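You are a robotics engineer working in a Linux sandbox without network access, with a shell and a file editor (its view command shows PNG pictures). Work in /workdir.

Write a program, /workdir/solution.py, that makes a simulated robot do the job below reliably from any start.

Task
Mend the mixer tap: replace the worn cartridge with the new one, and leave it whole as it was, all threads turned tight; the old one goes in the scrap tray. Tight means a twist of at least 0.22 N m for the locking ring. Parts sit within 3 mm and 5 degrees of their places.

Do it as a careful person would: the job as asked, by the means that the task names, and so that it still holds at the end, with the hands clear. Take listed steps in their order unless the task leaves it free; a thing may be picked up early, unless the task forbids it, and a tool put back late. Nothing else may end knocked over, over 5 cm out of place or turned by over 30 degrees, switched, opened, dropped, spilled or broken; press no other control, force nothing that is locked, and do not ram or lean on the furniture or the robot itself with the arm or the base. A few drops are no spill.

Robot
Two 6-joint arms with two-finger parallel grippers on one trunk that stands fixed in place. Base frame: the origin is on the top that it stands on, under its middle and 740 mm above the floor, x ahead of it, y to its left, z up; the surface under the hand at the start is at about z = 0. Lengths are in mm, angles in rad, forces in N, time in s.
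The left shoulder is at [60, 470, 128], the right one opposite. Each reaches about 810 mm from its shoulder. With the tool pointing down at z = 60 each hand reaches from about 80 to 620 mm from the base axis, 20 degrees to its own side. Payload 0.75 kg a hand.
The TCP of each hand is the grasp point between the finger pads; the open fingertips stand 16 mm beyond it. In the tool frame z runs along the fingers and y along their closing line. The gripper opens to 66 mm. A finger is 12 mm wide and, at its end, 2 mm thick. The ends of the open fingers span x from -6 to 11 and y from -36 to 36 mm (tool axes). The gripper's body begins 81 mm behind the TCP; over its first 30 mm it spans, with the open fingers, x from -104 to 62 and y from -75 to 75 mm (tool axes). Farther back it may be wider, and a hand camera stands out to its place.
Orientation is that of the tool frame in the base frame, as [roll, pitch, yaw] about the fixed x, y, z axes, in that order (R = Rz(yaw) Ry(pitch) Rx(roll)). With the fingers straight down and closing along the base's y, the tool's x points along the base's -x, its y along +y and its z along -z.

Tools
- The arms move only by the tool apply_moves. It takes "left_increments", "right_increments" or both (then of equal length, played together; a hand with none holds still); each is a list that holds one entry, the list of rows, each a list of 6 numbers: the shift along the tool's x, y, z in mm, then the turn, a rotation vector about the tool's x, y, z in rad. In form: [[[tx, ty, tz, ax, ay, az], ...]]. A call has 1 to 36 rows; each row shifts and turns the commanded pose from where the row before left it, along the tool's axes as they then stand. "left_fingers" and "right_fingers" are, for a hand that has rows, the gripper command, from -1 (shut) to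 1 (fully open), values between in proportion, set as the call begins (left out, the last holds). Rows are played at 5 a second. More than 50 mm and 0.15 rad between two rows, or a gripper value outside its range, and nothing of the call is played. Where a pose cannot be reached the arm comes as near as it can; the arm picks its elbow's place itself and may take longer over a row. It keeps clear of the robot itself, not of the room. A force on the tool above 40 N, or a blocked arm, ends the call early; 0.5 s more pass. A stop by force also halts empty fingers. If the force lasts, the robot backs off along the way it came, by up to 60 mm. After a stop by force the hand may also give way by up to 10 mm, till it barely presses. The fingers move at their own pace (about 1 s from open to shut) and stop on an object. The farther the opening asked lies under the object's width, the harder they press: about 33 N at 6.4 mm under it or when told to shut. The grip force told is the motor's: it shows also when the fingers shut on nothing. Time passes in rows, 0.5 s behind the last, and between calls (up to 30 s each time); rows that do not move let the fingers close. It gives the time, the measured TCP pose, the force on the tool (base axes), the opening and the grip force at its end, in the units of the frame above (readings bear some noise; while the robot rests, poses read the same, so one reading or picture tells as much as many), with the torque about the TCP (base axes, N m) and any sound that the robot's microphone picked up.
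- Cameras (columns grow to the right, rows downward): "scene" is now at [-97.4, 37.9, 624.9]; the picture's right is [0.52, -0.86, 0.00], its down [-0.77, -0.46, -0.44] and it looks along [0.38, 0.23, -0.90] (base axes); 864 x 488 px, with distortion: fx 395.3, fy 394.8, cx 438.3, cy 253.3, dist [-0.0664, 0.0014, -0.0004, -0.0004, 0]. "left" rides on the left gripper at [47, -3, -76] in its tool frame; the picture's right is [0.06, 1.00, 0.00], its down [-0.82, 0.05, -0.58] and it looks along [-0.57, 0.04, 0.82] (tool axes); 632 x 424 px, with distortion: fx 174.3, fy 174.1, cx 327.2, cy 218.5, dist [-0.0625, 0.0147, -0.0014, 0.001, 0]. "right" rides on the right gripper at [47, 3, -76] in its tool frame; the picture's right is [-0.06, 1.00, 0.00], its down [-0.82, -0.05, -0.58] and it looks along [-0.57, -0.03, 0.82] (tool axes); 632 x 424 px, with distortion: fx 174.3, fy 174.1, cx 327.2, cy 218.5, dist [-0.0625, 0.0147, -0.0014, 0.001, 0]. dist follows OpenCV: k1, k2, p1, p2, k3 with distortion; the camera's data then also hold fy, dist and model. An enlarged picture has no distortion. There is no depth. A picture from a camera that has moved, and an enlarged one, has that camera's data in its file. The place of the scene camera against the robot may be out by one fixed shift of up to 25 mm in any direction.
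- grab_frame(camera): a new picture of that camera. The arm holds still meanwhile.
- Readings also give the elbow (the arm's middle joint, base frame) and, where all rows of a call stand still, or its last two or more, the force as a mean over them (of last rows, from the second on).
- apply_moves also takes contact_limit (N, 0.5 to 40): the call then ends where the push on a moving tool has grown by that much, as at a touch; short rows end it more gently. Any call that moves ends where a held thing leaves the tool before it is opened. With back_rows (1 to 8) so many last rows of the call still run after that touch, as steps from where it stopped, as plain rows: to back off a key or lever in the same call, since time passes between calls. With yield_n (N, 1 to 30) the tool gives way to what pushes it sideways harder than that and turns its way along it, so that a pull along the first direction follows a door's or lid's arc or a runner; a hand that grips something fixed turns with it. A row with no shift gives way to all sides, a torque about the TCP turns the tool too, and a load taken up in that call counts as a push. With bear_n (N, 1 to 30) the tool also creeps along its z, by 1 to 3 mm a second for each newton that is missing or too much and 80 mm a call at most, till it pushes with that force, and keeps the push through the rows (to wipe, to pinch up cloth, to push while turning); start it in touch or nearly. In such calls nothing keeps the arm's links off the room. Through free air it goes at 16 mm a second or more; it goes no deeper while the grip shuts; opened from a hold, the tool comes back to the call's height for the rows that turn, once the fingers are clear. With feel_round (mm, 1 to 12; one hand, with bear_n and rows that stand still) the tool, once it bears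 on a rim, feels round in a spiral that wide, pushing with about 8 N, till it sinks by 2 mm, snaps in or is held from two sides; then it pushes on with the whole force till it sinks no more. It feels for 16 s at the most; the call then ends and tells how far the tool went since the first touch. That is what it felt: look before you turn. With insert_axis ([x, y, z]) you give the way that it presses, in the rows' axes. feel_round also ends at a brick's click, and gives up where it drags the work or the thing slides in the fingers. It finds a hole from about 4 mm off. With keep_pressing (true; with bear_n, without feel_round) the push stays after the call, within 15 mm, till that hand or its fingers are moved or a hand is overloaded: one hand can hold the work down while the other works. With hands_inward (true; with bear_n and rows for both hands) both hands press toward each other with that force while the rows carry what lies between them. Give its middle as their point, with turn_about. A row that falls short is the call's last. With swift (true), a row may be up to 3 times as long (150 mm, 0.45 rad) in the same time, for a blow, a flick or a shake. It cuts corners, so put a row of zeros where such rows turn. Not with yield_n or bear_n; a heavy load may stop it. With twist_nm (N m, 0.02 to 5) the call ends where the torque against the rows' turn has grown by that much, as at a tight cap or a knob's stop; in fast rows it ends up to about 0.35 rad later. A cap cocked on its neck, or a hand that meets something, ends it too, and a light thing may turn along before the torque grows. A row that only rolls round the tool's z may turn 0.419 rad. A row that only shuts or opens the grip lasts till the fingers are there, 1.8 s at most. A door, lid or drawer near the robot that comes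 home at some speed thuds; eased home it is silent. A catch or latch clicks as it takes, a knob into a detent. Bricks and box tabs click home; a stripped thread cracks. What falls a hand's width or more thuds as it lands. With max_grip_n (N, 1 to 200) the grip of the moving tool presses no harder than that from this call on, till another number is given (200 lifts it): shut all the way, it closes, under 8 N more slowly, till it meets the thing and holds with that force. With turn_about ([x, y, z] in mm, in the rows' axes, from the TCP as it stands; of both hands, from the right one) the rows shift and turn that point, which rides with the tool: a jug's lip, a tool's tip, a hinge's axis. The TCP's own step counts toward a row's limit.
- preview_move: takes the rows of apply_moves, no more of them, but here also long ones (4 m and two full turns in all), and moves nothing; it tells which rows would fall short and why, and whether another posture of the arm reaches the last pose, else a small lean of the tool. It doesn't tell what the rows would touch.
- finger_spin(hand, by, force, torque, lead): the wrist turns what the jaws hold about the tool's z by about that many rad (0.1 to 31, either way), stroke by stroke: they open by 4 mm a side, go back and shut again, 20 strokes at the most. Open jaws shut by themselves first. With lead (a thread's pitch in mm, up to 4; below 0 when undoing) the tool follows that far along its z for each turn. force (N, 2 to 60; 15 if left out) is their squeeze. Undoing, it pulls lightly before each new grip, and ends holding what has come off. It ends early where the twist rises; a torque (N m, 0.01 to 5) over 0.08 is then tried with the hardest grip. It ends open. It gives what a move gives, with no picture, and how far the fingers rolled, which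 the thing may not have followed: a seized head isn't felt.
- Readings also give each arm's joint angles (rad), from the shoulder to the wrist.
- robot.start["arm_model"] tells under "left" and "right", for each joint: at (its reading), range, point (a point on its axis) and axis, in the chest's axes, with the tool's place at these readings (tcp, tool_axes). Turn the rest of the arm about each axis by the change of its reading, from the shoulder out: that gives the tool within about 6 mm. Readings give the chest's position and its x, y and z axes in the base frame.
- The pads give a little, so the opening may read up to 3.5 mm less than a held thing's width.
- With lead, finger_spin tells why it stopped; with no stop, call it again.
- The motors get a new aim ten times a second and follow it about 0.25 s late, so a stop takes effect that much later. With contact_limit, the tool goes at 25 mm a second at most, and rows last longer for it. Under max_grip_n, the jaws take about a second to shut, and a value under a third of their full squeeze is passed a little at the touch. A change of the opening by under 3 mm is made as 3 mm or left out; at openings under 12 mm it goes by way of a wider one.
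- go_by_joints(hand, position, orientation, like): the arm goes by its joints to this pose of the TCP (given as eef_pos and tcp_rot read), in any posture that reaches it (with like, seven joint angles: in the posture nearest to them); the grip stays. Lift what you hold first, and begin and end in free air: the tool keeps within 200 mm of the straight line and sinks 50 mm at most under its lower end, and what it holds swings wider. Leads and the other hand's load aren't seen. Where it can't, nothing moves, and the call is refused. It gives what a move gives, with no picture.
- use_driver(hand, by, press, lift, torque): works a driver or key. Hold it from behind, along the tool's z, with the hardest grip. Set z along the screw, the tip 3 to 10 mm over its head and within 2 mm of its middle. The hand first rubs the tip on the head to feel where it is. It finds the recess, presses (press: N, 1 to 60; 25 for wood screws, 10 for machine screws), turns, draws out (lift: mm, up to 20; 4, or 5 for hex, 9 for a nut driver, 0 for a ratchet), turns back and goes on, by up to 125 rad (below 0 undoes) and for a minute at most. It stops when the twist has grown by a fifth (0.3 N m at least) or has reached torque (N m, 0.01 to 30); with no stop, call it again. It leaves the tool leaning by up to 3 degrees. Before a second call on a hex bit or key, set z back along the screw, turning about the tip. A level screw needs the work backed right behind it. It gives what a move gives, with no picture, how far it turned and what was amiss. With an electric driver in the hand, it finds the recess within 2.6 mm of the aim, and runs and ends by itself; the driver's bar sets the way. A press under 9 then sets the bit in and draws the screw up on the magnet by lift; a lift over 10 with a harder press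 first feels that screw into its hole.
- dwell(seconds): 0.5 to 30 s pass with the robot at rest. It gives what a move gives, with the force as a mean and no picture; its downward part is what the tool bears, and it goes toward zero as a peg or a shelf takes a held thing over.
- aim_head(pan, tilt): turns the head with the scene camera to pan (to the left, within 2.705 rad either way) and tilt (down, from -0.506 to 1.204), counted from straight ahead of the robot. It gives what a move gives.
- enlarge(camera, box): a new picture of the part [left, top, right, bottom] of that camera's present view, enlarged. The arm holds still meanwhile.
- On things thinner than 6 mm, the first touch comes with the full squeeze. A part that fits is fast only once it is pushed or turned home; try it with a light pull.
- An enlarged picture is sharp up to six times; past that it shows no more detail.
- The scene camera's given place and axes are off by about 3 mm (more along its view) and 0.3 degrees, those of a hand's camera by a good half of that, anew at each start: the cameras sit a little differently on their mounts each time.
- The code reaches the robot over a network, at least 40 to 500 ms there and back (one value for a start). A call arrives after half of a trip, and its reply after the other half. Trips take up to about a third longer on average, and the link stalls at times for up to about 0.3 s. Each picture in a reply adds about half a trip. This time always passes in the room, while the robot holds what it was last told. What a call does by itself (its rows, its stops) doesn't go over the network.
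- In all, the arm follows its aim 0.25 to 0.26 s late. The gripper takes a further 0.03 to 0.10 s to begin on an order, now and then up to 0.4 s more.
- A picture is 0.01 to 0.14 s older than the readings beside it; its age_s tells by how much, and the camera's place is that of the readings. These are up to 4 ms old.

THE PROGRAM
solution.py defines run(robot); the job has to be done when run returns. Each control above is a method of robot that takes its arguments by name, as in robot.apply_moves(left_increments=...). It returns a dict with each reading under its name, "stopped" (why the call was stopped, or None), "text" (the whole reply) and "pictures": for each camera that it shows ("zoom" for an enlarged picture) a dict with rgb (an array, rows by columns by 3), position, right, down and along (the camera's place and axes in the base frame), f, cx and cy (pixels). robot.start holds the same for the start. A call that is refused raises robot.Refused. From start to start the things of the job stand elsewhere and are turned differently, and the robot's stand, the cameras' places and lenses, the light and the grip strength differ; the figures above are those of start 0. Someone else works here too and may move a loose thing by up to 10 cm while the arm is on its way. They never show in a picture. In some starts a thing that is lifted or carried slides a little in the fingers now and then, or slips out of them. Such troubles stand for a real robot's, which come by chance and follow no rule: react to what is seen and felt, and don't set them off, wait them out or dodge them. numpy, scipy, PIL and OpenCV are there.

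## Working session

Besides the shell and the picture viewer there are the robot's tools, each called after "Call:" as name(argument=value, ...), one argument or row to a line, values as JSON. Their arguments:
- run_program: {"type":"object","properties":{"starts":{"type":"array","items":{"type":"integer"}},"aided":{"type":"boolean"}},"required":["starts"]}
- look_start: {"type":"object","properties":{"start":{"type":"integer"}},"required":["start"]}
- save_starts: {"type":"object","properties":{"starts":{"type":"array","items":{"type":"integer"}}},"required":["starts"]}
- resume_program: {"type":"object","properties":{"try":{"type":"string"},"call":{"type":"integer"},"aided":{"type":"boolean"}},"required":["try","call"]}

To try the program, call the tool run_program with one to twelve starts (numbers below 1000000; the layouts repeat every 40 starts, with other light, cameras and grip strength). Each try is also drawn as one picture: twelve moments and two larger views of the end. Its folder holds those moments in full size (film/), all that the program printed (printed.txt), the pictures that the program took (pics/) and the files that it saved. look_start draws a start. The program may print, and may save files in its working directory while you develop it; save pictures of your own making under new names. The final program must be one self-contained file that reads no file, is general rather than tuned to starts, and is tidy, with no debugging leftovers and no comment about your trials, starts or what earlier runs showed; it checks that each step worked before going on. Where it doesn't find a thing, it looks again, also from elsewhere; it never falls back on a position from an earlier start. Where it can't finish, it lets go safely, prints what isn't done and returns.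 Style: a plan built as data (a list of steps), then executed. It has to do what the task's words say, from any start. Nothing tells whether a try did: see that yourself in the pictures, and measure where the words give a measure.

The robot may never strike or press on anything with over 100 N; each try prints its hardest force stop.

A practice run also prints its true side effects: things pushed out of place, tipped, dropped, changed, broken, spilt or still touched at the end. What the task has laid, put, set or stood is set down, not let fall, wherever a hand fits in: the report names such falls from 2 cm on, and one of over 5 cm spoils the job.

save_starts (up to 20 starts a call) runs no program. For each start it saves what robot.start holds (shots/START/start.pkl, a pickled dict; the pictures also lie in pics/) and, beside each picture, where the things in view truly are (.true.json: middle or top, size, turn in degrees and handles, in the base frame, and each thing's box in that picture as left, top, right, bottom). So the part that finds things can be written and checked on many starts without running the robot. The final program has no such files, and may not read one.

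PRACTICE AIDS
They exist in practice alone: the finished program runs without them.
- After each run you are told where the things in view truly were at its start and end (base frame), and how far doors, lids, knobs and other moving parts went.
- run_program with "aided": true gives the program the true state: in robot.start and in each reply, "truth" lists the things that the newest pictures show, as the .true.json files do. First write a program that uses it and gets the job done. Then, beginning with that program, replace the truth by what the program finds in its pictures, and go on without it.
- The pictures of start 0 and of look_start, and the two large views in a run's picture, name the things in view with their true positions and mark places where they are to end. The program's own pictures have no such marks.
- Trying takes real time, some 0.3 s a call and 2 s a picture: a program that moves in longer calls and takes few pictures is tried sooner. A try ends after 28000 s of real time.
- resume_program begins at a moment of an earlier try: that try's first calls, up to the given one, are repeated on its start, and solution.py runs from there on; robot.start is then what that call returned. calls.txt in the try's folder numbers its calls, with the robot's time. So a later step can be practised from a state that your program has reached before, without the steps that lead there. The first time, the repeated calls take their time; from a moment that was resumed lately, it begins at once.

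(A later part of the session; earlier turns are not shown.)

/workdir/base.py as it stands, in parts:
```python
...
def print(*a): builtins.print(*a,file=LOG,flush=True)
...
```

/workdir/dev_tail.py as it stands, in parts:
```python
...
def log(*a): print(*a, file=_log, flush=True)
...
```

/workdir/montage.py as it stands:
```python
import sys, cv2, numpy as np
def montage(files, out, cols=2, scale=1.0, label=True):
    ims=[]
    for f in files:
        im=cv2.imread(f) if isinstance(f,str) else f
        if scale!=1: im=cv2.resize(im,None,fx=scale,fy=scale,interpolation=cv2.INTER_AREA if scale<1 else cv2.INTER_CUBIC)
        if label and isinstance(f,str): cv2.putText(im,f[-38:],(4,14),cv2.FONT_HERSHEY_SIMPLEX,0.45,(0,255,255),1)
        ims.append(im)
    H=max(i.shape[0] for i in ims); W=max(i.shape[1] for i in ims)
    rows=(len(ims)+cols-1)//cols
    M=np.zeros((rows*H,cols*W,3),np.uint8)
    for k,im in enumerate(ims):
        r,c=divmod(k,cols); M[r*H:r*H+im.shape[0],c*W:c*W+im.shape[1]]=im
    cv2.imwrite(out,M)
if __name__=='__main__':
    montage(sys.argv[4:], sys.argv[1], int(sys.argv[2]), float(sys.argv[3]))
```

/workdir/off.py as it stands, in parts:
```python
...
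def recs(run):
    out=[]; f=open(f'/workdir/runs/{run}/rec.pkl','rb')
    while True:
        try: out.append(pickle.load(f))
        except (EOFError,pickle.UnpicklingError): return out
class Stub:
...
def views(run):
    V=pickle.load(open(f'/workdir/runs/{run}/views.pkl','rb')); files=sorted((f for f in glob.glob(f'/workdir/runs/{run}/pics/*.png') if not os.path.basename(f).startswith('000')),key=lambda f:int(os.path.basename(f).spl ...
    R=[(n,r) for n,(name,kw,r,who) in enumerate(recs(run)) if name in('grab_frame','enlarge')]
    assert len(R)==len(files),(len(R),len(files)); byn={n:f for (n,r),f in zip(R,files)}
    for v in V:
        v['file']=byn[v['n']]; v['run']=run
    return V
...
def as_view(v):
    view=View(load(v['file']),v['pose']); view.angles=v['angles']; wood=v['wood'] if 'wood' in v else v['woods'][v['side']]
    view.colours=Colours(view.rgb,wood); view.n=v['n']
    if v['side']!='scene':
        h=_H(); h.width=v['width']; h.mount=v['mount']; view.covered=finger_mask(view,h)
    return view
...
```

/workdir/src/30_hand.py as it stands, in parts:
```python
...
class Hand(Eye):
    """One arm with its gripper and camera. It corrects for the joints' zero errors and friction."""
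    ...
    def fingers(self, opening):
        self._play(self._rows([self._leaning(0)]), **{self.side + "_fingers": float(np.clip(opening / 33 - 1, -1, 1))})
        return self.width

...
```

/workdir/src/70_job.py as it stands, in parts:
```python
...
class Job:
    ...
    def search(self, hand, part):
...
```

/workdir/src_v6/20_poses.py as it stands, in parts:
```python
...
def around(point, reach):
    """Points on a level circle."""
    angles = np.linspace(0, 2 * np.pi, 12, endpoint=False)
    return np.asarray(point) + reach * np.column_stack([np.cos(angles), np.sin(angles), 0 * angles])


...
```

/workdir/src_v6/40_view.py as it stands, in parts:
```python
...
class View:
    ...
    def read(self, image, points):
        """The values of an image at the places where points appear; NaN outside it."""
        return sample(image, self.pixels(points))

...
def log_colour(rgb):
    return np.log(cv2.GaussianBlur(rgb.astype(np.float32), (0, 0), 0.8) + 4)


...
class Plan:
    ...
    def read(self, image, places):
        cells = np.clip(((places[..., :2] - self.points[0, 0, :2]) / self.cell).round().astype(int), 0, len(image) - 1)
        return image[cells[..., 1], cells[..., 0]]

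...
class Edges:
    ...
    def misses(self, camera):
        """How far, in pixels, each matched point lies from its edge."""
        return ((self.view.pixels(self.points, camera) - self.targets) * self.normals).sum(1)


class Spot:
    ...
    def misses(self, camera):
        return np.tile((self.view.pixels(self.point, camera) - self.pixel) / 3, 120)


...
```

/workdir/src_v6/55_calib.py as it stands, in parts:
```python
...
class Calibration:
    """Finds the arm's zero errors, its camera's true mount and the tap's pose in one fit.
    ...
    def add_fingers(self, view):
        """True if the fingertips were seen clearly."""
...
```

View /workdir/v/a.png

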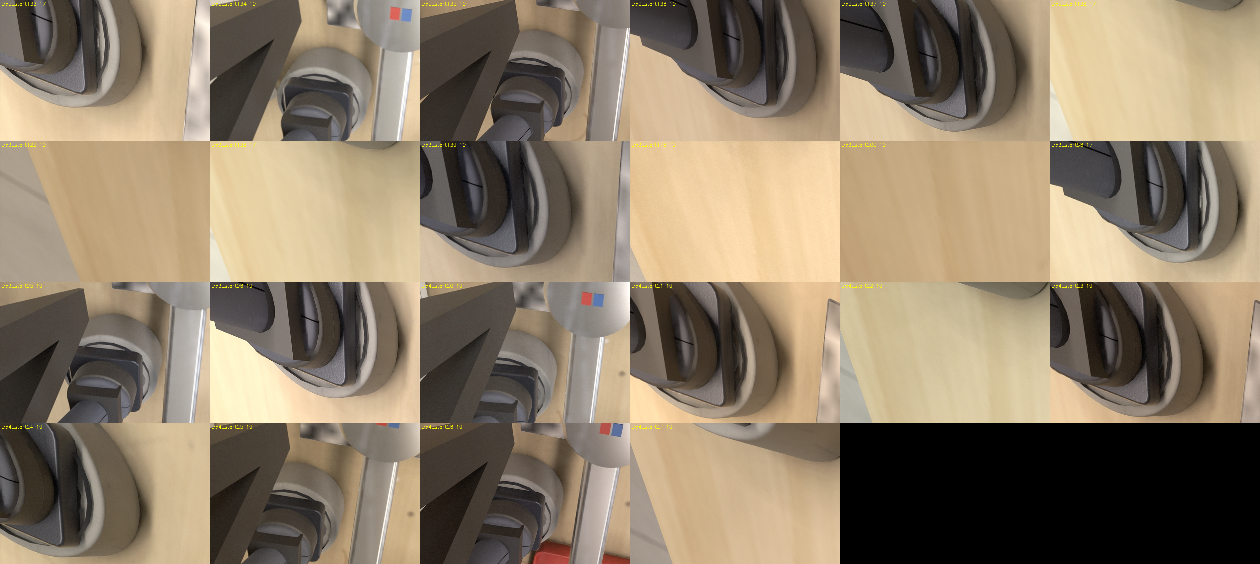

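```bash
cd /workdir; cat > t2.py <<'E'
from off import *
import re
rows=[]
for d in sorted(glob.glob('runs/02[78]_*')+glob.glob('runs/03[1-4]_*')):
    run=os.path.basename(d); cal=[l for l in open(d+'/log.txt') if l.startswith('CAL')]
    if not cal: continue
    nums=[np.array(x.split(),float) for x in re.findall(r'\[([^\]]*)\]',cal[-1])]; lift=float(re.search(r'lift (\S+)',cal[-1])[1])
    V=[v for v in views(run) if v['side']!='scene']; v=V[0]; R=recs(run); start=dict(R[0][2])
    for c in start['pictures']: start['pictures'][c]['rgb']=np.zeros((424,632,3),np.uint8)
    h=Hand(Stub(start),v['side']); h.width=v['width']; c=Calibration(h); ok=c.add_fingers(as_view(v))
    m=c.fingers[0].misses(h.mount)
    print(run,ok,len(m),'%.2f'%m.std(),'fingers',c.values[5:8],'block',nums[1],'lift',lift,'tap',nums[3]); rows.append(np.r_[c.values[5:8],nums[1],lift,nums[3][0]])
rows=np.array(rows); r=rows[rows[:,7]>100]
print(len(r),'fingers mean',r[:,:3].mean(0),'sd',r[:,:3].std(0),'block mean',r[:,3:6].mean(0),'sd',r[:,3:6].std(0),'diff mean',(r[:,:3]-r[:,3:6]).mean(0),'sd',(r[:,:3]-r[:,3:6]).std(0), 'lift',r[:,6].mean(),r[:,6].std(), np.corrcoef(r[:,2],r[:,6])[0,1])
E
python3 t2.py
```

```text
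027_start166 True 119 0.13 fingers [0.15 0.64 3.59] block [-0.74  0.35  2.93] lift 1.5 tap [313.19  14.45]
027_start167 True 119 0.12 fingers [ 1.17  1.13 -2.27] block [ 0.34  0.87 -0.78] lift -0.5 tap [178.62 -25.62]
027_start168 True 119 0.12 fingers [-1.17  1.    3.33] block [-2.14  0.75  1.35] lift -0.6 tap [164.78 -32.04]
027_start169 True 117 0.25 fingers [1.34 1.68 1.12] block [0.15 1.62 1.92] lift -1.9 tap [165.45 -28.05]
027_start170 True 119 0.08 fingers [ 0.33  0.71 -1.3 ] block [-0.41  0.47 -1.76] lift -0.5 tap [219.77  24.1 ]
027_start171 True 119 0.15 fingers [ 2.33 -0.01 -4.65] block [ 1.39 -0.11 -2.62] lift -0.3 tap [317.59  18.92]
027_start172 True 118 0.22 fingers [-0.64  0.13  0.08] block [-1.02 -0.29 -0.22] lift 2.2 tap [ 72.56 179.29]
027_start173 True 119 0.13 fingers [-0.13  1.54  1.33] block [-0.9   1.24 -0.99] lift -2.7 tap [187.33 -22.97]
028_start174 True 113 0.25 fingers [-2.31 -0.18  0.22] block [-2.53 -0.39 -4.66] lift -1.4 tap [ 67.39 178.01]
028_start175 True 110 0.34 fingers [-3.52 -0.22  0.72] block [-3.59 -0.29 -2.8 ] lift -0.8 tap [ 79.9  178.98]
028_start176 True 119 0.14 fingers [0.69 0.63 1.16] block [-0.78  1.08  1.03] lift 5.2 tap [167.84 -37.59]
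028_start177 True 119 0.10 fingers [0.18 1.18 2.03] block [-1.07  1.1   1.44] lift -1.5 tap [172.76 -32.71]
028_start179 True 119 0.26 fingers [ 1.15  0.06 -0.55] block [ 0.7   0.15 -0.72] lift 1.0 tap [182.51 -27.76]
028_start98 True 117 0.16 fingers [-0.26 -0.02  1.  ] block [-1.1  -0.02 -1.36] lift -0.5 tap [317.26  19.06]
028_start99 True 119 0.17 fingers [0.21 0.9  0.83] block [-0.67  0.69 -1.5 ] lift -2.5 tap [182.17 -26.59]
031_start121 True 103 0.27 fingers [ 0.87  2.07 -3.13] block [ 0.72  1.65 -3.46] lift 1.4 tap [138.8  134.42]
031_start122 True 119 0.13 fingers [-0.01  0.2   1.46] block [-1.15  0.18 -1.1 ] lift 1.6 tap [325.45  15.23]
031_start132 True 115 0.33 fingers [ 1.06  1.68 -2.94] block [ 0.95  1.36 -2.89] lift 2.0 tap [ 72.77 180.03]
031_start178 True 119 0.23 fingers [-1.36  1.52 -0.94] block [-2.55  1.2  -2.59] lift 0.9 tap [317.61  17.92]
031_start56 True 119 0.13 fingers [-0.28  0.48  1.81] block [-1.91  0.66  2.16] lift 1.3 tap [167.99 -35.51]
031_start82 True 119 0.11 fingers [ 2.5   1.39 -0.07] block [ 1.19  1.8  -0.59] lift 0.4 tap [324.82  16.11]
031_start95 True 108 0.19 fingers [1.26 2.97 1.66] block [1.2  2.55 1.64] lift 2.6 tap [ 79.8  178.65]
031_start96 True 119 0.10 fingers [0.48 1.98 1.74] block [-0.5   2.04  1.63] lift 1.8 tap [167.37 -37.12]
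032_start133 True 119 0.10 fingers [-2.08 -0.13 -0.81] block [-3.07 -0.44 -0.43] lift -0.7 tap [187.24 -23.26]
032_start134 True 119 0.29 fingers [-1.03  0.21  0.01] block [-0.89  0.44 -3.58] lift 1.4 tap [ 67.31 177.46]
032_start135 True 104 0.22 fingers [-0.61 -0.3   0.85] block [-0.44 -0.35  1.2 ] lift 3.5 tap [ 80.07 178.2 ]
032_start136 True 119 0.10 fingers [-1.15 -0.34  0.7 ] block [-2.01 -0.46  2.7 ] lift 2.9 tap [167.44 -35.69]
032_start137 True 119 0.18 fingers [-2.94 -1.07  1.58] block [-4.08 -1.05  1.8 ] lift 0.6 tap [172.64 -33.33]
032_start138 True 119 0.16 fingers [-2.58  0.34  2.5 ] block [-3.41  0.22  0.39] lift -0.9 tap [317.1   18.36]
033_start122 True 119 0.11 fingers [-0.02  0.2   1.47] block [-1.04  0.41 -1.27] lift 1.7 tap [325.33  14.78]
033_start138 True 119 0.18 fingers [-2.57  0.35  2.47] block [-3.32  0.26  0.66] lift -0.1 tap [317.25  18.2 ]
033_start139 True 119 0.17 fingers [-2.03  1.98  4.31] block [-2.73  1.87  0.23] lift -4.2 tap [181.91 -27.03]
033_start178 True 119 0.23 fingers [-1.35  1.53 -0.94] block [-2.2   1.3  -3.32] lift -0.4 tap [317.18  18.63]
033_start200 True 119 0.10 fingers [ 1.18  0.17 -0.68] block [ 0.35 -0.3  -1.98] lift -1.0 tap [326.68  20.82]
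033_start56 True 119 0.13 fingers [-0.29  0.49  1.82] block [-0.94 -0.14  1.01] lift 2.5 tap [167.28 -36.51]
033_start95 True 107 0.20 fingers [1.3  2.94 1.53] block [1.38 2.71 1.18] lift 3.7 tap [ 79.96 177.82]
033_start96 True 119 0.10 fingers [0.49 1.99 1.73] block [-0.56  2.07  2.92] lift 1.5 tap [167.18 -36.16]
034_start20 True 110 0.23 fingers [ 1.9  -0.38 -1.81] block [ 1.68 -0.56 -2.39] lift 2.0 tap [ 78.21 182.48]
034_start22 True 119 0.15 fingers [-1.18  1.57  1.33] block [-2.14  1.69  0.36] lift -0.8 tap [316.08  19.64]
034_start23 True 118 0.18 fingers [-1.41 -0.16  2.89] block [-1.84 -0.46  0.25] lift -2.4 tap [169.34 -27.62]
034_start24 True 118 0.18 fingers [-0.89  0.78 -0.52] block [-1.76  0.6  -1.71] lift -3.5 tap [226.54  28.81]
034_start25 True 107 0.23 fingers [-2.24  1.12  2.18] block [-2.6   1.25 -2.57] lift -1.6 tap [ 73.8  179.71]
034_start26 True 107 0.13 fingers [-0.09 -0.81 -0.96] block [-0.51 -1.08 -5.57] lift -1.5 tap [ 78.19 179.  ]
034_start27 True 119 0.19 fingers [-1.65 -0.3   1.93] block [-2.24 -0.63  0.15] lift -0.5 tap [316.56  19.68]
33 fingers mean [-0.31  0.74  0.8 ] sd [1.35 0.79 1.9 ] block mean [-1.22  0.63 -0.1 ] sd [1.35 0.83 1.75] diff mean [0.91 0.12 0.89] sd [0.29 0.23 1.45] lift -0.03636363636363637 1.9103891689547197 -0.07758809382638332
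```

```bash
cd /workdir; cat > t2.py <<'E'
from off import *
def variant(view,clip_red,power,pool=()):
    rgb=np.vstack([view.rgb,*pool]); log=log_colour(rgb)
    red, yellow = log[..., 0] - log[..., 1], log[..., 1] - log[..., 2]
    likely = (log[..., 1] > 4.1) & (yellow > 0.16) & (yellow < 0.6) & ((rgb.max(2) if clip_red else rgb[...,1]) < 250)
    votes, reds, yellows = np.histogram2d(red[likely], yellow[likely], [60, 44], [[0, 0.6], [0.16, 0.6]], weights=(np.exp(log[..., 1])**2 * yellow**power)[likely])
    row, column = np.unravel_index(gaussian_filter(votes, 2).argmax(), votes.shape)
    alike = likely & (np.hypot(red - reds[row], yellow - yellows[column]) < 0.06)
    return np.median(log[alike], axis=0)
f=lambda w:'%4.0f %.2f %.2f'%(np.exp(w[1]),w[0]-w[1],w[1]-w[2])
for d in sorted(glob.glob('runs/02[78]_*')+glob.glob('runs/03[1-4]_*')):
    run=os.path.basename(d); V=[v for v in views(run) if v['side']!='scene']; v=V[0]; view=as_view(v); log=log_colour(view.rgb)
    pts=np.vstack([around(v['tap'][:3,3],r) for r in range(115,170,3)]); pts=pts[pts[:,0]<v['tap'][0,3]+40]
    c=np.array([view.read(log[...,k],pts) for k in range(3)]).T; c=c[np.isfinite(c).all(1)]; c=c[(c[:,1]>4.2)&(c[:,1]-c[:,2]>np.percentile(c[:,1]-c[:,2],40))]; t=np.median(c,0)
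    start=cv2.imread(d+'/pics/000_%s.png'%v['side'])
    outs=[variant(view,True,2),variant(view,False,2),variant(view,False,4)]
    print(run[1:].replace('_start',' '),f(t),'|',' | '.join(f(o)+('*' if abs((o[1]-o[2])-(t[1]-t[2]))>0.05 or abs((o[0]-o[1])-(t[0]-t[1]))>0.04 else ' ') for o in outs),'clip %.2f'%(view.rgb.max(2)>=250).mean(), start is not None)
E
python3 t2.py
```

```text
27 166  152 0.20 0.30 |  159 0.19 0.31  |  159 0.19 0.31  |  144 0.20 0.33  clip 0.00 True
27 167  178 0.20 0.34 |  178 0.21 0.35  |  196 0.20 0.33  |  196 0.20 0.33  clip 0.06 True
27 168  155 0.23 0.36 |  159 0.24 0.36  |  159 0.24 0.36  |  153 0.25 0.38  clip 0.00 True
27 169  145 0.19 0.31 |  159 0.18 0.31  |  159 0.18 0.31  |  158 0.18 0.31  clip 0.00 True
27 170  178 0.20 0.31 |  175 0.20 0.32  |  201 0.19 0.29  |  201 0.19 0.29  clip 0.07 True
27 171  160 0.19 0.35 |  176 0.19 0.34  |  176 0.19 0.34  |  176 0.19 0.34  clip 0.00 True
27 172  106 0.24 0.37 |  158 0.20 0.32* |  158 0.20 0.32* |  158 0.20 0.32* clip 0.00 True
27 173  161 0.14 0.27 |  197 0.12 0.25  |  224 0.09 0.26* |  109 0.16 0.31  clip 0.02 True
28 174  120 0.20 0.36 |  175 0.16 0.30* |  175 0.16 0.30* |  175 0.16 0.30* clip 0.00 True
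28 175   93 0.19 0.35 |  193 0.14 0.28* |  193 0.14 0.28* |  192 0.14 0.28* clip 0.00 True
28 176  167 0.21 0.33 |  138 0.23 0.36  |  182 0.20 0.30  |  145 0.22 0.36  clip 0.05 True
28 177  141 0.16 0.32 |  151 0.16 0.29  |  151 0.16 0.29  |  151 0.16 0.29  clip 0.00 TrueTraceback (most recent call last):
  File "/workdir/t2.py", line 12, in <module>
    run=os.path.basename(d); V=[v for v in views(run) if v['side']!='scene']; v=V[0]; view=as_view(v); log=log_colour(view.rgb)
                                                                                ~^^^
IndexError: list index out of range
```

```bash
cd /workdir; ls; wc -l src/*; cat build.sh; cat t2.py
```

```text
an1.py
an10.py
an11.py
an12.py
an13.py
an14.py
an15.py
an16.py
an17.py
an18.py
an19.py
an2.py
an20.py
an21.py
an22.py
an23.py
an24.py
an25.py
an26.py
an3.py
an4.py
an5.py
an6.py
an7.py
an8.py
an9.py
ba.py
ba2.py
base.py
build.sh
dev.py
dev_drop.py
dev_exp.py
dev_fall.py
dev_slip.py
dev_tail.py
dev_truth.py
ed.py
exp.py
fl.sh
g1.py
g2.py
g3.py
g4.py
lg.py
lib.py
model1.py
montage.py
names.py
off.py
pics
plot.py
rec.py
runs
sh1.py
shots
solution.py
src
src_v1
src_v2
src_v3
src_v4
src_v5
src_v6
start0
survey.py
t1.py
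t2.py
t3.py
t4.py
t5.py
v
    19 src/10_head.py
    94 src/20_poses.py
   392 src/30_hand.py
   193 src/40_view.py
    80 src/50_models.py
   133 src/55_calib.py
   143 src/57_parts.py
   186 src/58_match.py
   101 src/59_fallen.py
   100 src/60_table.py
   696 src/70_job.py
    38 src/80_plan.py
  2175 total
#!/bin/bash
# build.sh [extra files...]: solution.py = src + extras
cd /workdir; cat src/[1-8]*.py "$@" > solution.py; mkdir -p /tmp/b; (cd /tmp/b && python3 -c "import runpy; runpy.run_path('/workdir/solution.py')" && python3 /workdir/names.py /workdir/solution.py); wc -l solution.py
from off import *
def variant(view,clip_red,power,pool=()):
    rgb=np.vstack([view.rgb,*pool]); log=log_colour(rgb)
    red, yellow = log[..., 0] - log[..., 1], log[..., 1] - log[..., 2]
    likely = (log[..., 1] > 4.1) & (yellow > 0.16) & (yellow < 0.6) & ((rgb.max(2) if clip_red else rgb[...,1]) < 250)
    votes, reds, yellows = np.histogram2d(red[likely], yellow[likely], [60, 44], [[0, 0.6], [0.16, 0.6]], weights=(np.exp(log[..., 1])**2 * yellow**power)[likely])
    row, column = np.unravel_index(gaussian_filter(votes, 2).argmax(), votes.shape)
    alike = likely & (np.hypot(red - reds[row], yellow - yellows[column]) < 0.06)
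    return np.median(log[alike], axis=0)
f=lambda w:'%4.0f %.2f %.2f'%(np.exp(w[1]),w[0]-w[1],w[1]-w[2])
for d in sorted(glob.glob('runs/02[78]_*')+glob.glob('runs/03[1-4]_*')):
    run=os.path.basename(d); V=[v for v in views(run) if v['side']!='scene']; v=V[0]; view=as_view(v); log=log_colour(view.rgb)
    pts=np.vstack([around(v['tap'][:3,3],r) for r in range(115,170,3)]); pts=pts[pts[:,0]<v['tap'][0,3]+40]
    c=np.array([view.read(log[...,k],pts) for k in range(3)]).T; c=c[np.isfinite(c).all(1)]; c=c[(c[:,1]>4.2)&(c[:,1]-c[:,2]>np.percentile(c[:,1]-c[:,2],40))]; t=np.median(c,0)
    start=cv2.imread(d+'/pics/000_%s.png'%v['side'])
    outs=[variant(view,True,2),variant(view,False,2),variant(view,False,4)]
    print(run[1:].replace('_start',' '),f(t),'|',' | '.join(f(o)+('*' if abs((o[1]-o[2])-(t[1]-t[2]))>0.05 or abs((o[0]-o[1])-(t[0]-t[1]))>0.04 else ' ') for o in outs),'clip %.2f'%(view.rgb.max(2)>=250).mean(), start is not None)
```

```bash
cd /workdir; cat src/10_head* src/20_poses* src/30_hand* src/40_view*
```

```text
"""Replace the worn cartridge of a mixer tap.

Lengths are in mm, angles in rad, forces in N. Poses are 4 x 4 matrices in the base frame.
The frame of a part has its origin in the middle of its foot and z up along its axis.
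"""
import copy
from itertools import islice, product

import cv2
import numpy as np
from scipy.ndimage import gaussian_filter, gaussian_filter1d, map_coordinates
from scipy.spatial import cKDTree
from scipy.spatial.transform import Rotation


class Trouble(Exception):
    """A step cannot go on as planned."""


# ---------------------------------------------------------------- poses

def rotation(vector):
    return cv2.Rodrigues(np.array(vector, float))[0]


def rotation_vector(matrix):
    return cv2.Rodrigues(np.ascontiguousarray(matrix[:3, :3]))[0].ravel()


def frame(position, axes=np.eye(3)):
    pose = np.eye(4)
    pose[:3, :3], pose[:3, 3] = axes, position
    return pose


def upright(position, yaw=0.0):
    return frame(position, rotation([0, 0, yaw]))


def pointing_down(position, yaw):
    """Tool pose with the fingers straight down and the hand camera on the side of yaw."""
    return upright(position, yaw) @ np.diag([1.0, -1.0, -1.0, 1.0])


def raised(pose, height):
    return frame([0, 0, height]) @ pose


def at_height(pose, height):
    return raised(pose, height - pose[2, 3])


def backed(tool, distance):
    """A tool pose drawn back along the fingers."""
    return tool @ frame([0, 0, -distance])


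def around(point, reach):
    """Points on a level circle."""
    angles = np.linspace(0, 2 * np.pi, 12, endpoint=False)
    return np.asarray(point) + reach * np.column_stack([np.cos(angles), np.sin(angles), 0 * angles])


def inverse(pose):
    return frame(-pose[:3, :3].T @ pose[:3, 3], pose[:3, :3].T)


def placed(pose, points):
    return np.asarray(points, float) @ pose[:3, :3].T + pose[:3, 3]


def each_placed(poses, points):
    return points @ poses[:, :3, :3].swapaxes(1, 2) + poses[:, None, :3, 3]


def difference(goal, pose):
    """Shift and turn, in base axes, that lead from pose to goal."""
    return np.r_[goal[:3, 3] - pose[:3, 3], rotation_vector(goal[:3, :3] @ pose[:3, :3].T)]


def yaw_of(pose):
    return np.arctan2(pose[1, 0], pose[0, 0])


def lean_of(pose):
    return np.arccos(np.clip(pose[2, 2], -1, 1))


def wrapped(angle, period=2 * np.pi):
    return (angle + period / 2) % period - period / 2


def length(vectors):
    return np.linalg.norm(vectors, axis=-1)


def unit(vectors):
    return vectors / np.maximum(length(vectors), 1e-9)[..., None]


def span(reach, step):
    return np.arange(-int(reach / step), int(reach / step) + 1) * step


def lattice(*axes):
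    return np.stack(np.meshgrid(*axes), -1).reshape(-1, len(axes))


def turns(yaws, pitches, rolls):
    """The rotations for all these angles, in degrees."""
    return Rotation.from_euler("ZYX", lattice(yaws, pitches, rolls), degrees=True).as_matrix()


# ---------------------------------------------------------------- arms

JOINTS = [0, 1, 3, 4, 5, 6]
STIFFNESS = np.array([90.0, 200, 220, 20, 37, 10])     # of the joints, in N m per rad
DRAG = 6.0                          # the push that the joints' friction feigns on the way down
FINGERTIP = 16.0
TRAVEL = 232.0                      # height of the tool between places
REACH = 530.0                       # how far from its shoulder a hand can point straight down over the tap
CAMERA_PLACE = {"left": [46.4, -2.8, -75.9], "right": [46.4, 2.8, -75.9]}
POST = np.zeros(2)                  # the foot of the head's post
HEAD_AIMS = [(1.1, 1.2), (-1.1, 1.2), (0.1, 1.12)]


class Chain:
    """Kinematics of one arm."""

    def __init__(self, model, chest):
        self.rest = np.array(model["at"])[JOINTS]
        self.points = np.array(model["point"])[JOINTS] + chest
        self.axes = unit(np.array(model["axis"])[JOINTS])
        self.low, self.high = np.array(model["range"])[JOINTS].T
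        self.low[2] += 0.30             # nearly stretched, the arm falls short of its aims
        self.low[4], self.high[4] = 0.3, self.high[4] - 0.05
        left, _, right = np.linalg.svd(np.array(model["tool_axes"]).T)
        self.tool = frame(np.array(model["tcp"]) + chest, left @ right)
        self.shoulder = self.points[0, :2]

    def corrected(self, offsets, lift):
        """The same arm with its joints beyond their readings by offsets, and standing higher by lift."""
        chain = copy.copy(self)
        chain.rest, chain.points, chain.tool = self.rest - offsets, self.points + [0, 0, lift], raised(self.tool, lift)
        return chain

    def forward(self, angles, with_jacobian=False):
        pose, axes, points = np.eye(4), [], []
        for axis, point, angle in zip(self.axes, self.points, angles - self.rest):
            axes.append(pose[:3, :3] @ axis)
            points.append(placed(pose, point))
            turn = rotation(axis * angle)
            pose = pose @ frame(point - turn @ point, turn)
        pose = pose @ self.tool
        if not with_jacobian:
            return pose
        return pose, np.hstack([np.cross(axes, pose[:3, 3] - points), axes]).T

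    def solve(self, goal, angles=None):
        """Joint angles for a pose, near the given ones or elbow up; None if there are none."""
        fresh = angles is None
        if fresh:
            x, y = goal[:2, 3] - self.shoulder
            angles = np.array([np.arctan2(y, x) * self.axes[0, 2], 0, 1.6, 0, 1.54, 0])
            angles[5] = wrapped(yaw_of(goal) - yaw_of(self.forward(angles)))
        for _ in range(40):
            pose, jacobian = self.forward(angles, True)
            error = difference(goal, pose)
            if length(error[:3]) < 0.01 and length(error[3:]) < 1e-4:
                return np.r_[angles[:5], wrapped(angles[5])] if fresh else angles
            step = np.linalg.lstsq(jacobian, error, rcond=None)[0]
            angles = angles + step / max(1.0, np.abs(step).max() / 0.3)
        return None

    def allows(self, angles, margin=0.02):
        return angles is not None and bool(np.all((angles > self.low + margin) & (angles < self.high - margin)))


class Eye:
    """One of the robot's cameras."""

    def __init__(self, robot, side):
        self.robot, self.side = robot, side
        self.wood = None                # the table top's colour in this camera

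    def look(self, points=None):
        """A new picture; enlarged around the points if there are any."""
        if points is None:
            view = self.view_of(self.robot.grab_frame(camera=self.side)["pictures"][self.side])
            self.wood = view.table_colour() if self.wood is None else self.wood
        else:
            if self.wood is None:
                self.look()
            box = View(self.robot.start["pictures"][self.side], self.camera).box_round(points)
            view = self.view_of(self.robot.enlarge(camera=self.side, box=box)["pictures"]["zoom"])
        view.colours = Colours(view.rgb, self.wood)
        return view


class Head(Eye):
    """The scene camera."""

    def __init__(self, robot):
        super().__init__(robot, "scene")
        self.shift = np.zeros(3)        # of its true place from the stated one
        self.stated = stated_pose(robot.start["pictures"]["scene"])

    @property
    def camera(self):
        return frame(self.shift) @ self.stated

    def view_of(self, picture):
        self.stated = stated_pose(picture)
        return View(picture, self.camera)

    def survey(self):
        """Pictures of the whole table, the one straight ahead first."""
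        views = []
        for pan, tilt in HEAD_AIMS:
            self.robot.aim_head(pan=pan, tilt=tilt)
            views.insert(0, self.look())
        return views


class Hand(Eye):
    """One arm with its gripper and camera. It corrects for the joints' zero errors and friction."""

    def __init__(self, robot, side):
        super().__init__(robot, side)
        self.chain = Chain(robot.start["arm_model"][side], np.array(robot.start["chest position"]))
        self.true = self.chain          # where the readings really put the tool
        self.bias = np.zeros(6)         # learnt part of the lead that the command needs
        self._read(robot.start)
        self.command = self.reading
        camera = stated_pose(robot.start["pictures"][side])
        self.stated_mount = frame(CAMERA_PLACE[side], self.reading[:3, :3].T @ camera[:3, :3])
        self.stated_error = frame(camera[:3, 3] - placed(self.reading, CAMERA_PLACE[side]))
        self.mount = self.stated_mount  # the camera in the tool frame
        self.measured = False           # whether the mount has been fitted to pictures
        self.home = pointing_down([300, 0.93 * self.chain.shoulder[1], 326], np.pi)
        self.part = self.held = None    # what it carries, and its pose in the tool frame
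        self.other = None
        self.hurdle = lambda place: 0   # how much higher than usual a place has to be passed

    # -- state

    def _read(self, reply):
        roll, pitch, yaw = reply[self.side + "_tcp_rot"]
        axes = rotation([0, 0, yaw]) @ rotation([0, pitch, 0]) @ rotation([roll, 0, 0])
        self.reading = frame(reply[self.side + "_eef_pos"], axes)
        angles = np.array(reply[self.side + "_joint angles"])[JOINTS]
        exact = self.chain.solve(self.reading, angles)
        self.angles = angles if exact is None else exact
        self.force = np.array(reply.get(self.side + "_mean force", reply[self.side + "_force"]))
        self.twist = float(np.array(reply[self.side + "_torque"]) @ axes[:, 2])
        self.width = reply[self.side + "_gripper_width"]
        text = reply.get("text", "")
        self.stopped = reply.get("stopped") or ("out of reach" if "hand out of reach" in text else None)
        self.heard = "".join(line for line in text.splitlines() if line.startswith("heard:"))

    @property
    def tool(self):
        return self.true.forward(self.angles)

    def distance(self, places):
        return length(places[..., :2] - self.chain.shoulder)

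    def reaches(self, goal, margin=0.04):
        return self.chain.allows(self.true.solve(goal), margin)

    def yaw_for(self, place, wrist):
        """The yaw that the tool has over a place when its last joint stands at wrist."""
        x, y = np.asarray(place)[:2] - self.chain.shoulder
        return np.arctan2(y, x) + np.pi + wrist + (self.chain.rest - self.true.rest)[5]

    # -- pictures

    @property
    def camera(self):
        return self.tool @ self.mount

    def view_of(self, picture):
        angles = self.chain.solve(inverse(self.stated_error) @ stated_pose(picture) @ inverse(self.stated_mount), self.angles)
        view = View(picture, None)
        view.angles = self.angles if angles is None else angles
        view.pose = self.true.forward(view.angles) @ self.mount
        view.covered = finger_mask(view, self)
        return view

    def level_by(self, seen):
        """Correct the zero errors of the wrist by a thing on the table that was seen at this pose."""
        tool, jacobian = self.true.forward(self.angles, True)
        offsets = np.linalg.solve(jacobian[3:5, 3:5], np.cross(seen[:3, 2], [0, 0, 1])[:2])
        turned = self.true.corrected(np.r_[0, 0, 0, offsets, 0], 0)
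        seen = turned.forward(self.angles) @ inverse(tool) @ seen
        self.true = turned.corrected(np.zeros(6), -seen[2, 3])
        return at_height(seen, 0)

    # -- moves

    def _rows(self, commands):
        rows, last = [], self.command
        for command in commands:
            step = inverse(last) @ command
            turn = rotation_vector(step)
            parts = int(max(length(step[:3, 3]) / 49, length(turn) / 0.148)) + 1
            for part in range(parts):
                shift = rotation(-turn * part / parts) @ step[:3, 3] / parts
                rows.append(np.r_[shift, turn / parts].tolist())
            last = command
        return rows

    def _play(self, rows, **options):
        """Play rows, rounded as finely as the robot takes them. False if the move was stopped."""
        for first in range(0, len(rows), 36):
            batch = [[round(value, 1 if k < 3 else 4) for k, value in enumerate(row)] for row in rows[first:first + 36]]
            self._read(self.robot.apply_moves(**{self.side + "_increments": [batch]}, **options))
            if self.stopped:
                self.command = self.reading
                return False
            for row in batch:
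                self.command = self.command @ frame(row[:3], rotation(row[3:]))
        return True

    def _lead(self, directions, angles):
        """How far the command must run ahead of joints that move in these directions."""
        load = 0.035 * (self.distance(self.chain.forward(angles)[:3, 3]) - 250)
        friction = np.array([2.5, 11.5 + load, 8, 2, 3.5, 2.5])
        return self.bias + (directions * friction - [0, 6.5 + load, 0, 0, 0, 0]) / 1000

    def _commands(self, path):
        steps = np.diff([self.angles, *path], axis=0)
        return [self.chain.forward(angles + self._lead(np.tanh(step / 0.002), angles))
                for angles, step in zip(path, steps)]

    def follow(self, path):
        """Go through a list of joint angles. False if the move was stopped."""
        before = path[-2] if len(path) > 1 else self.angles
        if not self._play(self._rows(self._commands(path))):
            if self.part is not None and "left the tool" in self.stopped:
                self.feel_hold()
            return False
        self._learn(np.where(np.abs(path[-1] - before) > 0.004, np.sign(path[-1] - before), 0), 0.4)
        return True

    def _lag(self):
        aim = self.chain.solve(self.command, self.angles)
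        return self._lead(np.zeros(6), self.angles) if aim is None else aim - self.angles

    def _learn(self, directions, gain):
        surprise = np.clip(self._lag() - self._lead(directions, self.angles), -0.01, 0.01)
        self.bias = self.bias + gain * np.abs(directions) * surprise

    def _posture(self, pose, wrist=None, near=None, bent=0.16):
        """Joint angles for a pose, with the last one set if it is given. Far out the tool leans to keep the elbow bent."""
        outward = unit(np.r_[pose[:2, 3] - self.chain.shoulder, 0])
        for lean in np.arange(0, 0.6, 0.015):
            angles = self.true.solve(frame(pose[:3, 3], rotation(np.cross(outward, [0, 0, lean])) @ pose[:3, :3]), near)
            if angles is not None and self.chain.allows(np.r_[angles[:5], 0], np.array([0.04, 0.04, bent, 0.04, 0.04, 0])):
                return angles if wrist is None else np.r_[angles[:5], wrist]
        raise Trouble("the %s arm cannot reach there" % self.side)

    def move(self, goal, step=15):
        """Go straight to a nearby pose. False if the move was stopped."""
        start, path = self.tool, [self.angles]
        change = difference(goal, start)
        count = int(max(length(change[:3]) / step, length(change[3:]) / 0.12)) + 1
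        for share in np.arange(1, count + 1) / count:
< truncated lines 369-414 >
..." % (self.side, self.stopped))

    def withdraw(self):
        if length((self.home - self.tool)[:3, 3]) > 60:
            self._go(self.home, TRAVEL + 10)

    def travel(self, goal, height):
        self.other.withdraw()
        self._go(goal, height)

    def _change_to(self, pose):
        """The change of the joint angles that leads to a pose close by."""
        error = difference(pose, self.tool)
        if length(error[:3]) > 35 or length(error[3:]) > 0.35:
            raise Trouble("the %s hand is not where it should be" % self.side)
        return self._posture(pose, near=self.angles, bent=0.04) - self.angles

    def nudge(self, change, learn=True):
        """Ask the joints for one small change, each from the edge of its friction."""
        directions = np.sign(change) * (np.abs(change) > np.array([0.8, 1.2, 1.2, 1.2, 1.2, 3]) / 1000)
        lag, lead, before = self._lag(), self._lead(directions, self.angles), self.angles
        lead = np.where((directions == 0) | (directions * (lag - lead) > 0), lag, lead)
        free = self._play(self._rows([self.chain.forward(before + np.abs(directions) * change + lead)]))
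        if free and learn:
            self._learn(directions * ((self.angles - before) * directions > 0.0015), 0.6)
        return free

    def settle(self, goal, across=0.5, along=1.5, tries=8):
        """Bring the fingertips, or the foot of what they carry, exactly to a nearby pose of the tool.

        The wrist, which moves more finely than the arm, takes up the last of the error.
        """
        tip = frame([0, 0, 8] if self.part is None else self.held[:3, 3])
        for _ in range(tries):
            pose, jacobian = self.true.forward(self.angles, True)
            jacobian[:3] += np.cross(jacobian[3:].T, pose[:3, :3] @ tip[:3, 3]).T
            error = difference(goal @ tip, pose @ tip)
            level = abs(error[2]) < along
            if level and length(error[:2]) < across and length(error[3:]) < 0.015 or self.force[2] > 19:
                break
            change = np.r_[0, 0, 0, np.linalg.solve(jacobian[[0, 1, 5], 3:], error[[0, 1, 5]])]
            if not level or length((error - jacobian @ change)[3:]) > 0.012:
                change = self._change_to(goal)
            if not self.nudge(change):
                raise Trouble("the %s hand met something" % self.side)

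    def lower(self, goal, step=2.5, push=7.0, slanting=False):
        """Go down to a pose in small steps, straight or along the fingers. True if the tool met that push on the way."""
        way = goal[:3, 2] / goal[2, 2] if slanting else np.array([0, 0, 1.0])
        for _ in range(int(max(0, self.tool[2, 3] - goal[2, 3]) / step) + 12):
            left = self.tool[2, 3] - goal[2, 3]
            if left < 0.7:
                return False
            change = self._change_to(frame(way * max(left - step, 0)) @ goal)
            if not self.nudge(change, learn=self.force[2] < DRAG + 3) or self.force[2] > DRAG + push:
                return True
        return True

    def _leaning(self, force):
        """The command under which the tool pushes straight down with this force."""
        change = -force * self.true.forward(self.angles, True)[1][2] * [0, 1, 1, 0, 0, 0] / STIFFNESS / 1000
        return self.chain.forward(self.angles + change + self._lead(np.sign(change), self.angles))

    def press(self, force):
        """Push down; below zero pull up; with zero stop pushing."""
        return self._play(self._rows([self._leaning(force)]))

    def roll(self, angle, force=None, advance=0.0, pace=0.3, **options):
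        """Turn about the tool's axis (clockwise from above), pushing with a force and going along the axis."""
        count = int(abs(angle) / pace) + 1
        rows = [] if force is None else self._rows([self._leaning(force)])
        return self._play(rows + [[0, 0, advance / count, 0, 0, angle / count]] * count, **options)

    def fingers(self, opening):
        self._play(self._rows([self._leaning(0)]), **{self.side + "_fingers": float(np.clip(opening / 33 - 1, -1, 1))})
        return self.width

    def holds(self):
        """Whether the fingers still have the part, and not just the tip of a stem."""
        return self.fingers(0) > 0.7 * self.part.width

    def feel_hold(self):
        if not self.holds():
            raise Trouble("the %s slipped out" % self.part.name)


def spaced(start, end, step):
    """Even steps from start, which is left out, to end."""
    count = int(np.ceil(abs(end - start) / step - 0.01))
    return list(np.linspace(start, end, count + 1)[1:])


# ---------------------------------------------------------------- pictures

def stated_pose(picture):
    left, _, right = np.linalg.svd(np.column_stack([picture[axis] for axis in ("right", "down", "along")]))
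    return frame(picture["position"], left @ right)


class View:
    """A picture with its lens and the pose of its camera."""

    def __init__(self, picture, pose):
        self.rgb, self.pose, self.angles = picture["rgb"], pose, None
        self.focal = np.array([picture["f"], picture.get("fy", picture["f"])])
        self.centre = np.array([picture["cx"], picture["cy"]])
        self.distortion = np.array(picture.get("dist", np.zeros(5)), float)
        self.size = np.array(self.rgb.shape[1::-1])
        self.covered = np.zeros(self.rgb.shape[:2], np.uint8)       # by the fingers
        self.colours = None

    def pixels(self, points, camera=None):
        """Where points appear; those behind or far beside the camera land outside the picture."""
        local = placed(inverse(self.pose if camera is None else camera), points)
        depth = np.maximum(local[..., 2], 1e-3)
        x, y = local[..., 0] / depth, local[..., 1] / depth
        k1, k2, p1, p2, _ = self.distortion
        square = np.minimum(x * x + y * y, 6)
        gain = 1 + k1 * square + k2 * square * square
        bent = np.stack([x * gain + 2 * p1 * x * y + p2 * (square + 2 * x * x),
                         y * gain + p1 * (square + 2 * y * y) + 2 * p2 * x * y], -1)
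        return np.clip(self.centre + self.focal * bent, -1e4, 1e4)

    def on_level(self, pixels, height):
        """The points of a level plane that these pixels show."""
        flat = ((np.reshape(pixels, (-1, 1, 2)) - self.centre) / self.focal).astype(float)
        flat = cv2.undistortPoints(flat, np.eye(3), self.distortion)[:, 0]
        rays = np.column_stack([flat, np.ones(len(flat))]) @ self.pose[:3, :3].T
        return self.pose[:3, 3] + rays * ((height - self.pose[2, 3]) / np.minimum(rays[:, 2:], -1e-3))

    def box_round(self, points):
        pixels = np.clip(self.pixels(points), 0, self.size)
        low, high = pixels.min(0), pixels.max(0)
        half = self.size / 2 * np.clip(((high - low + 8) / self.size).max(), 1 / 6, 1)
        middle = np.clip((low + high) / 2, half, self.size - half)
        return [int(round(edge)) for edge in np.r_[middle - half, middle + half]]

    def read(self, image, points):
        """The values of an image at the places where points appear; NaN outside it."""
        return sample(image, self.pixels(points))

    def cover(self, balls):
        """Count what lies behind these balls as covered."""
        radii = self.focal[0] * balls[:, 3] / np.maximum(placed(inverse(self.pose), balls[:, :3])[:, 2], 10)
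        for pixel, radius in zip(self.pixels(balls[:, :3]).astype(int), radii):
            cv2.circle(self.covered, pixel.tolist(), int(radius) + 4, 1, -1)

    def table_colour(self):
        """The log colour of the table top, which serves as the white balance."""
        log = log_colour(self.rgb)
        red, yellow = log[..., 0] - log[..., 1], log[..., 1] - log[..., 2]
        likely = (log[..., 1] > 4.1) & (yellow > 0.16) & (yellow < 0.6) & (self.rgb.max(2) < 250)
        votes, reds, yellows = np.histogram2d(red[likely], yellow[likely], [60, 44], [[0, 0.6], [0.16, 0.6]],
                                              weights=(np.exp(log[..., 1]) * yellow)[likely] ** 2)
        row, column = np.unravel_index(gaussian_filter(votes, 2).argmax(), votes.shape)
        alike = likely & (np.hypot(red - reds[row], yellow - yellows[column]) < 0.06)
        if alike.sum() < 500:
            raise Trouble("the table top is not in sight")
        return np.median(log[alike], axis=0)


def log_colour(rgb):
    return np.log(cv2.GaussianBlur(rgb.astype(np.float32), (0, 0), 0.8) + 4)


class Colours:
    """How much redder, yellower and lighter than the table top each pixel is, and what it may show."""

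    def __init__(self, rgb, wood):
        log = log_colour(rgb) - wood
        self.warmth = rgb.astype(np.float32) / np.exp(wood) @ [1, 0, -0.72]
        self.redness, self.yellowness, self.light = log[..., 0] - log[..., 1], log[..., 1] - log[..., 2], log[..., 1]
        self.tones = [self.light, 2 * self.redness, 2 * self.yellowness]
        self.dark = self.light < -1.1
        self.blue = (self.redness + self.yellowness < -0.85) & (self.light > -1.8)
        self.not_blue = ~self.blue
        self.red = (self.redness > 0.35) & (self.yellowness < 0.1) & (log[..., 0] > -1.2)
        self.brass = (self.yellowness > 0.28) & (self.redness < 0.4) & (self.light > -2.4)
        self.grey = (self.yellowness < -0.13) & ~self.blue & ~self.red
        self.wood = ~(self.dark | self.blue | self.red | self.brass | self.grey)
        self.bare = self.wood & (cv2.blur(self.redness + self.yellowness, (3, 3)) > -0.14)      # paper is paler


def sample(image, pixels):
    return map_coordinates(image.astype(np.float32, copy=False), [pixels[..., 1], pixels[..., 0]], order=1, cval=np.nan)


class Plan:
    """A grid over a level plane, for maps seen from above."""

    def __init__(self, middle, reach, cell, height):
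        axis = np.arange(-reach, reach + cell / 2, cell)
        x, y = np.meshgrid(axis + middle[0], axis + middle[1])
        self.points, self.cell = np.dstack([x, y, np.full(x.shape, float(height))]), cell

    def map(self, view, image):
        return np.nan_to_num(view.read(image, self.points)).astype(np.float32)

    def read(self, image, places):
        cells = np.clip(((places[..., :2] - self.points[0, 0, :2]) / self.cell).round().astype(int), 0, len(image) - 1)
        return image[cells[..., 1], cells[..., 0]]

    def rectangle(self, half, yaw, reach):
        """A stencil of a rectangle turned by yaw, in a square of the given reach."""
        axis = np.arange(-(reach // self.cell), reach // self.cell + 1) * self.cell
        x, y = np.meshgrid(axis, axis)
        along, across = x * np.cos(yaw) + y * np.sin(yaw), y * np.cos(yaw) - x * np.sin(yaw)
        return ((np.abs(along) < half[0]) & (np.abs(across) < half[1])).astype(np.float32)

    def best_rectangle(self, inside, outside, half, band, yaws):
        """The pose and score of the rectangle with the most of one map in it and of the other round it."""
        best, reach = (None, -np.inf), length(np.add(half, band))
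        for yaw in yaws:
            core = self.rectangle(half, yaw, reach)
            rim = self.rectangle(np.add(half, band), yaw, reach) - core
            score = sum(cv2.filter2D(image, -1, stencil / stencil.sum(), borderType=cv2.BORDER_CONSTANT)
                        for image, stencil in ((inside, core), (outside, rim)))
            if score.max() > best[1]:
                best = upright(self.points[np.unravel_index(score.argmax(), score.shape)], yaw), score.max()
        return best


class Edges:
    """Points on the edges of a model, each with the edge's direction, matched to a picture."""

    def __init__(self, view, camera, points, tangents, channels, reach, least, signed=False):
        """camera is the camera's pose in the model's frame. Looks for the strongest step within reach pixels.

        With signed, only a rise of the one channel toward the right of the edge's direction counts.
        """
        centres = view.pixels(points, camera)
        along = unit(view.pixels(points + 0.1 * tangents, camera) - centres)
        normals = np.column_stack([-along[:, 1], along[:, 0]])
        offsets = np.arange(-reach - 4, reach + 4.01, 0.5)
        lines = centres[:, None] + offsets[:, None] * normals[:, None]
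        profiles = np.array([sum(sample(channel, lines + side * along[:, None]) for side in (-2.5, -0.8, 0.8, 2.5)) / 4
                             for channel in channels])
        slopes = gaussian_filter1d(np.nan_to_num(profiles), 2.4, axis=2, order=1) * 6
        strength = (slopes[0] if signed else np.sqrt((slopes ** 2).sum(0)))[:, 7:-7]
        offsets, rows = offsets[7:-7], np.arange(len(points))
        peaks = (strength[:, 1:-1] >= strength[:, :-2]) & (strength[:, 1:-1] >= strength[:, 2:])
        worth = peaks * np.minimum(strength[:, 1:-1], 4 * least + 0.1 * strength[:, 1:-1])
        best = 1 + (worth * (1 - 0.6 * np.abs(offsets[1:-1]) / reach)).argmax(1)
        before, peak, after = (strength[rows, best + side] for side in (-1, 0, 1))
        fine = 0.25 * (before - after) / np.minimum(before - 2 * peak + after, -1e-6)
        self.inside = np.isfinite(profiles).all((0, 2))
        self.found = self.inside & (peak > least) & peaks[rows, best - 1]
        self.view, self.points, self.normals = view, points[self.found], normals[self.found]
        self.targets = (centres + (offsets[best] + fine)[:, None] * normals)[self.found]

    def misses(self, camera):
        """How far, in pixels, each matched point lies from its edge."""
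        return ((self.view.pixels(self.points, camera) - self.targets) * self.normals).sum(1)


class Spot:
    """A point of a model matched to a pixel. It counts as much as many points on edges."""

    def __init__(self, view, point, pixel):
        self.view, self.point, self.pixel = view, point, pixel

    def misses(self, camera):
        return np.tile((self.view.pixels(self.point, camera) - self.pixel) / 3, 120)


def robust_fit(misses, values, spread, scale, rounds=5):
    """The values, about spread away from zero, that make the misses least. Misses beyond scale count little."""
    for _ in range(rounds):
        now = misses(values)
        slopes = np.array([misses(values + step) - now for step in np.diag(spread * 1e-4)]) / 1e-4
        weighted = slopes * 0.2 / (scale ** 2 + now ** 2)
        values = values - spread * np.linalg.solve(weighted @ slopes.T + np.eye(len(values)), weighted @ now + values / spread)
    return values


def polyline(corners, spacing):
    """Points along a chain of straight edges, clear of the corners, and their directions."""
    points, tangents = [], []
    for start, end in zip(np.array(corners[:-1], float), np.array(corners[1:], float)):
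        count = max(2, int(length(end - start) / spacing))
        points.append(start + (end - start) * ((np.arange(count) + 1) / (count + 1))[:, None])
        tangents.append(np.tile(unit(end - start), (count, 1)))
    return np.vstack(points), np.vstack(tangents)
```

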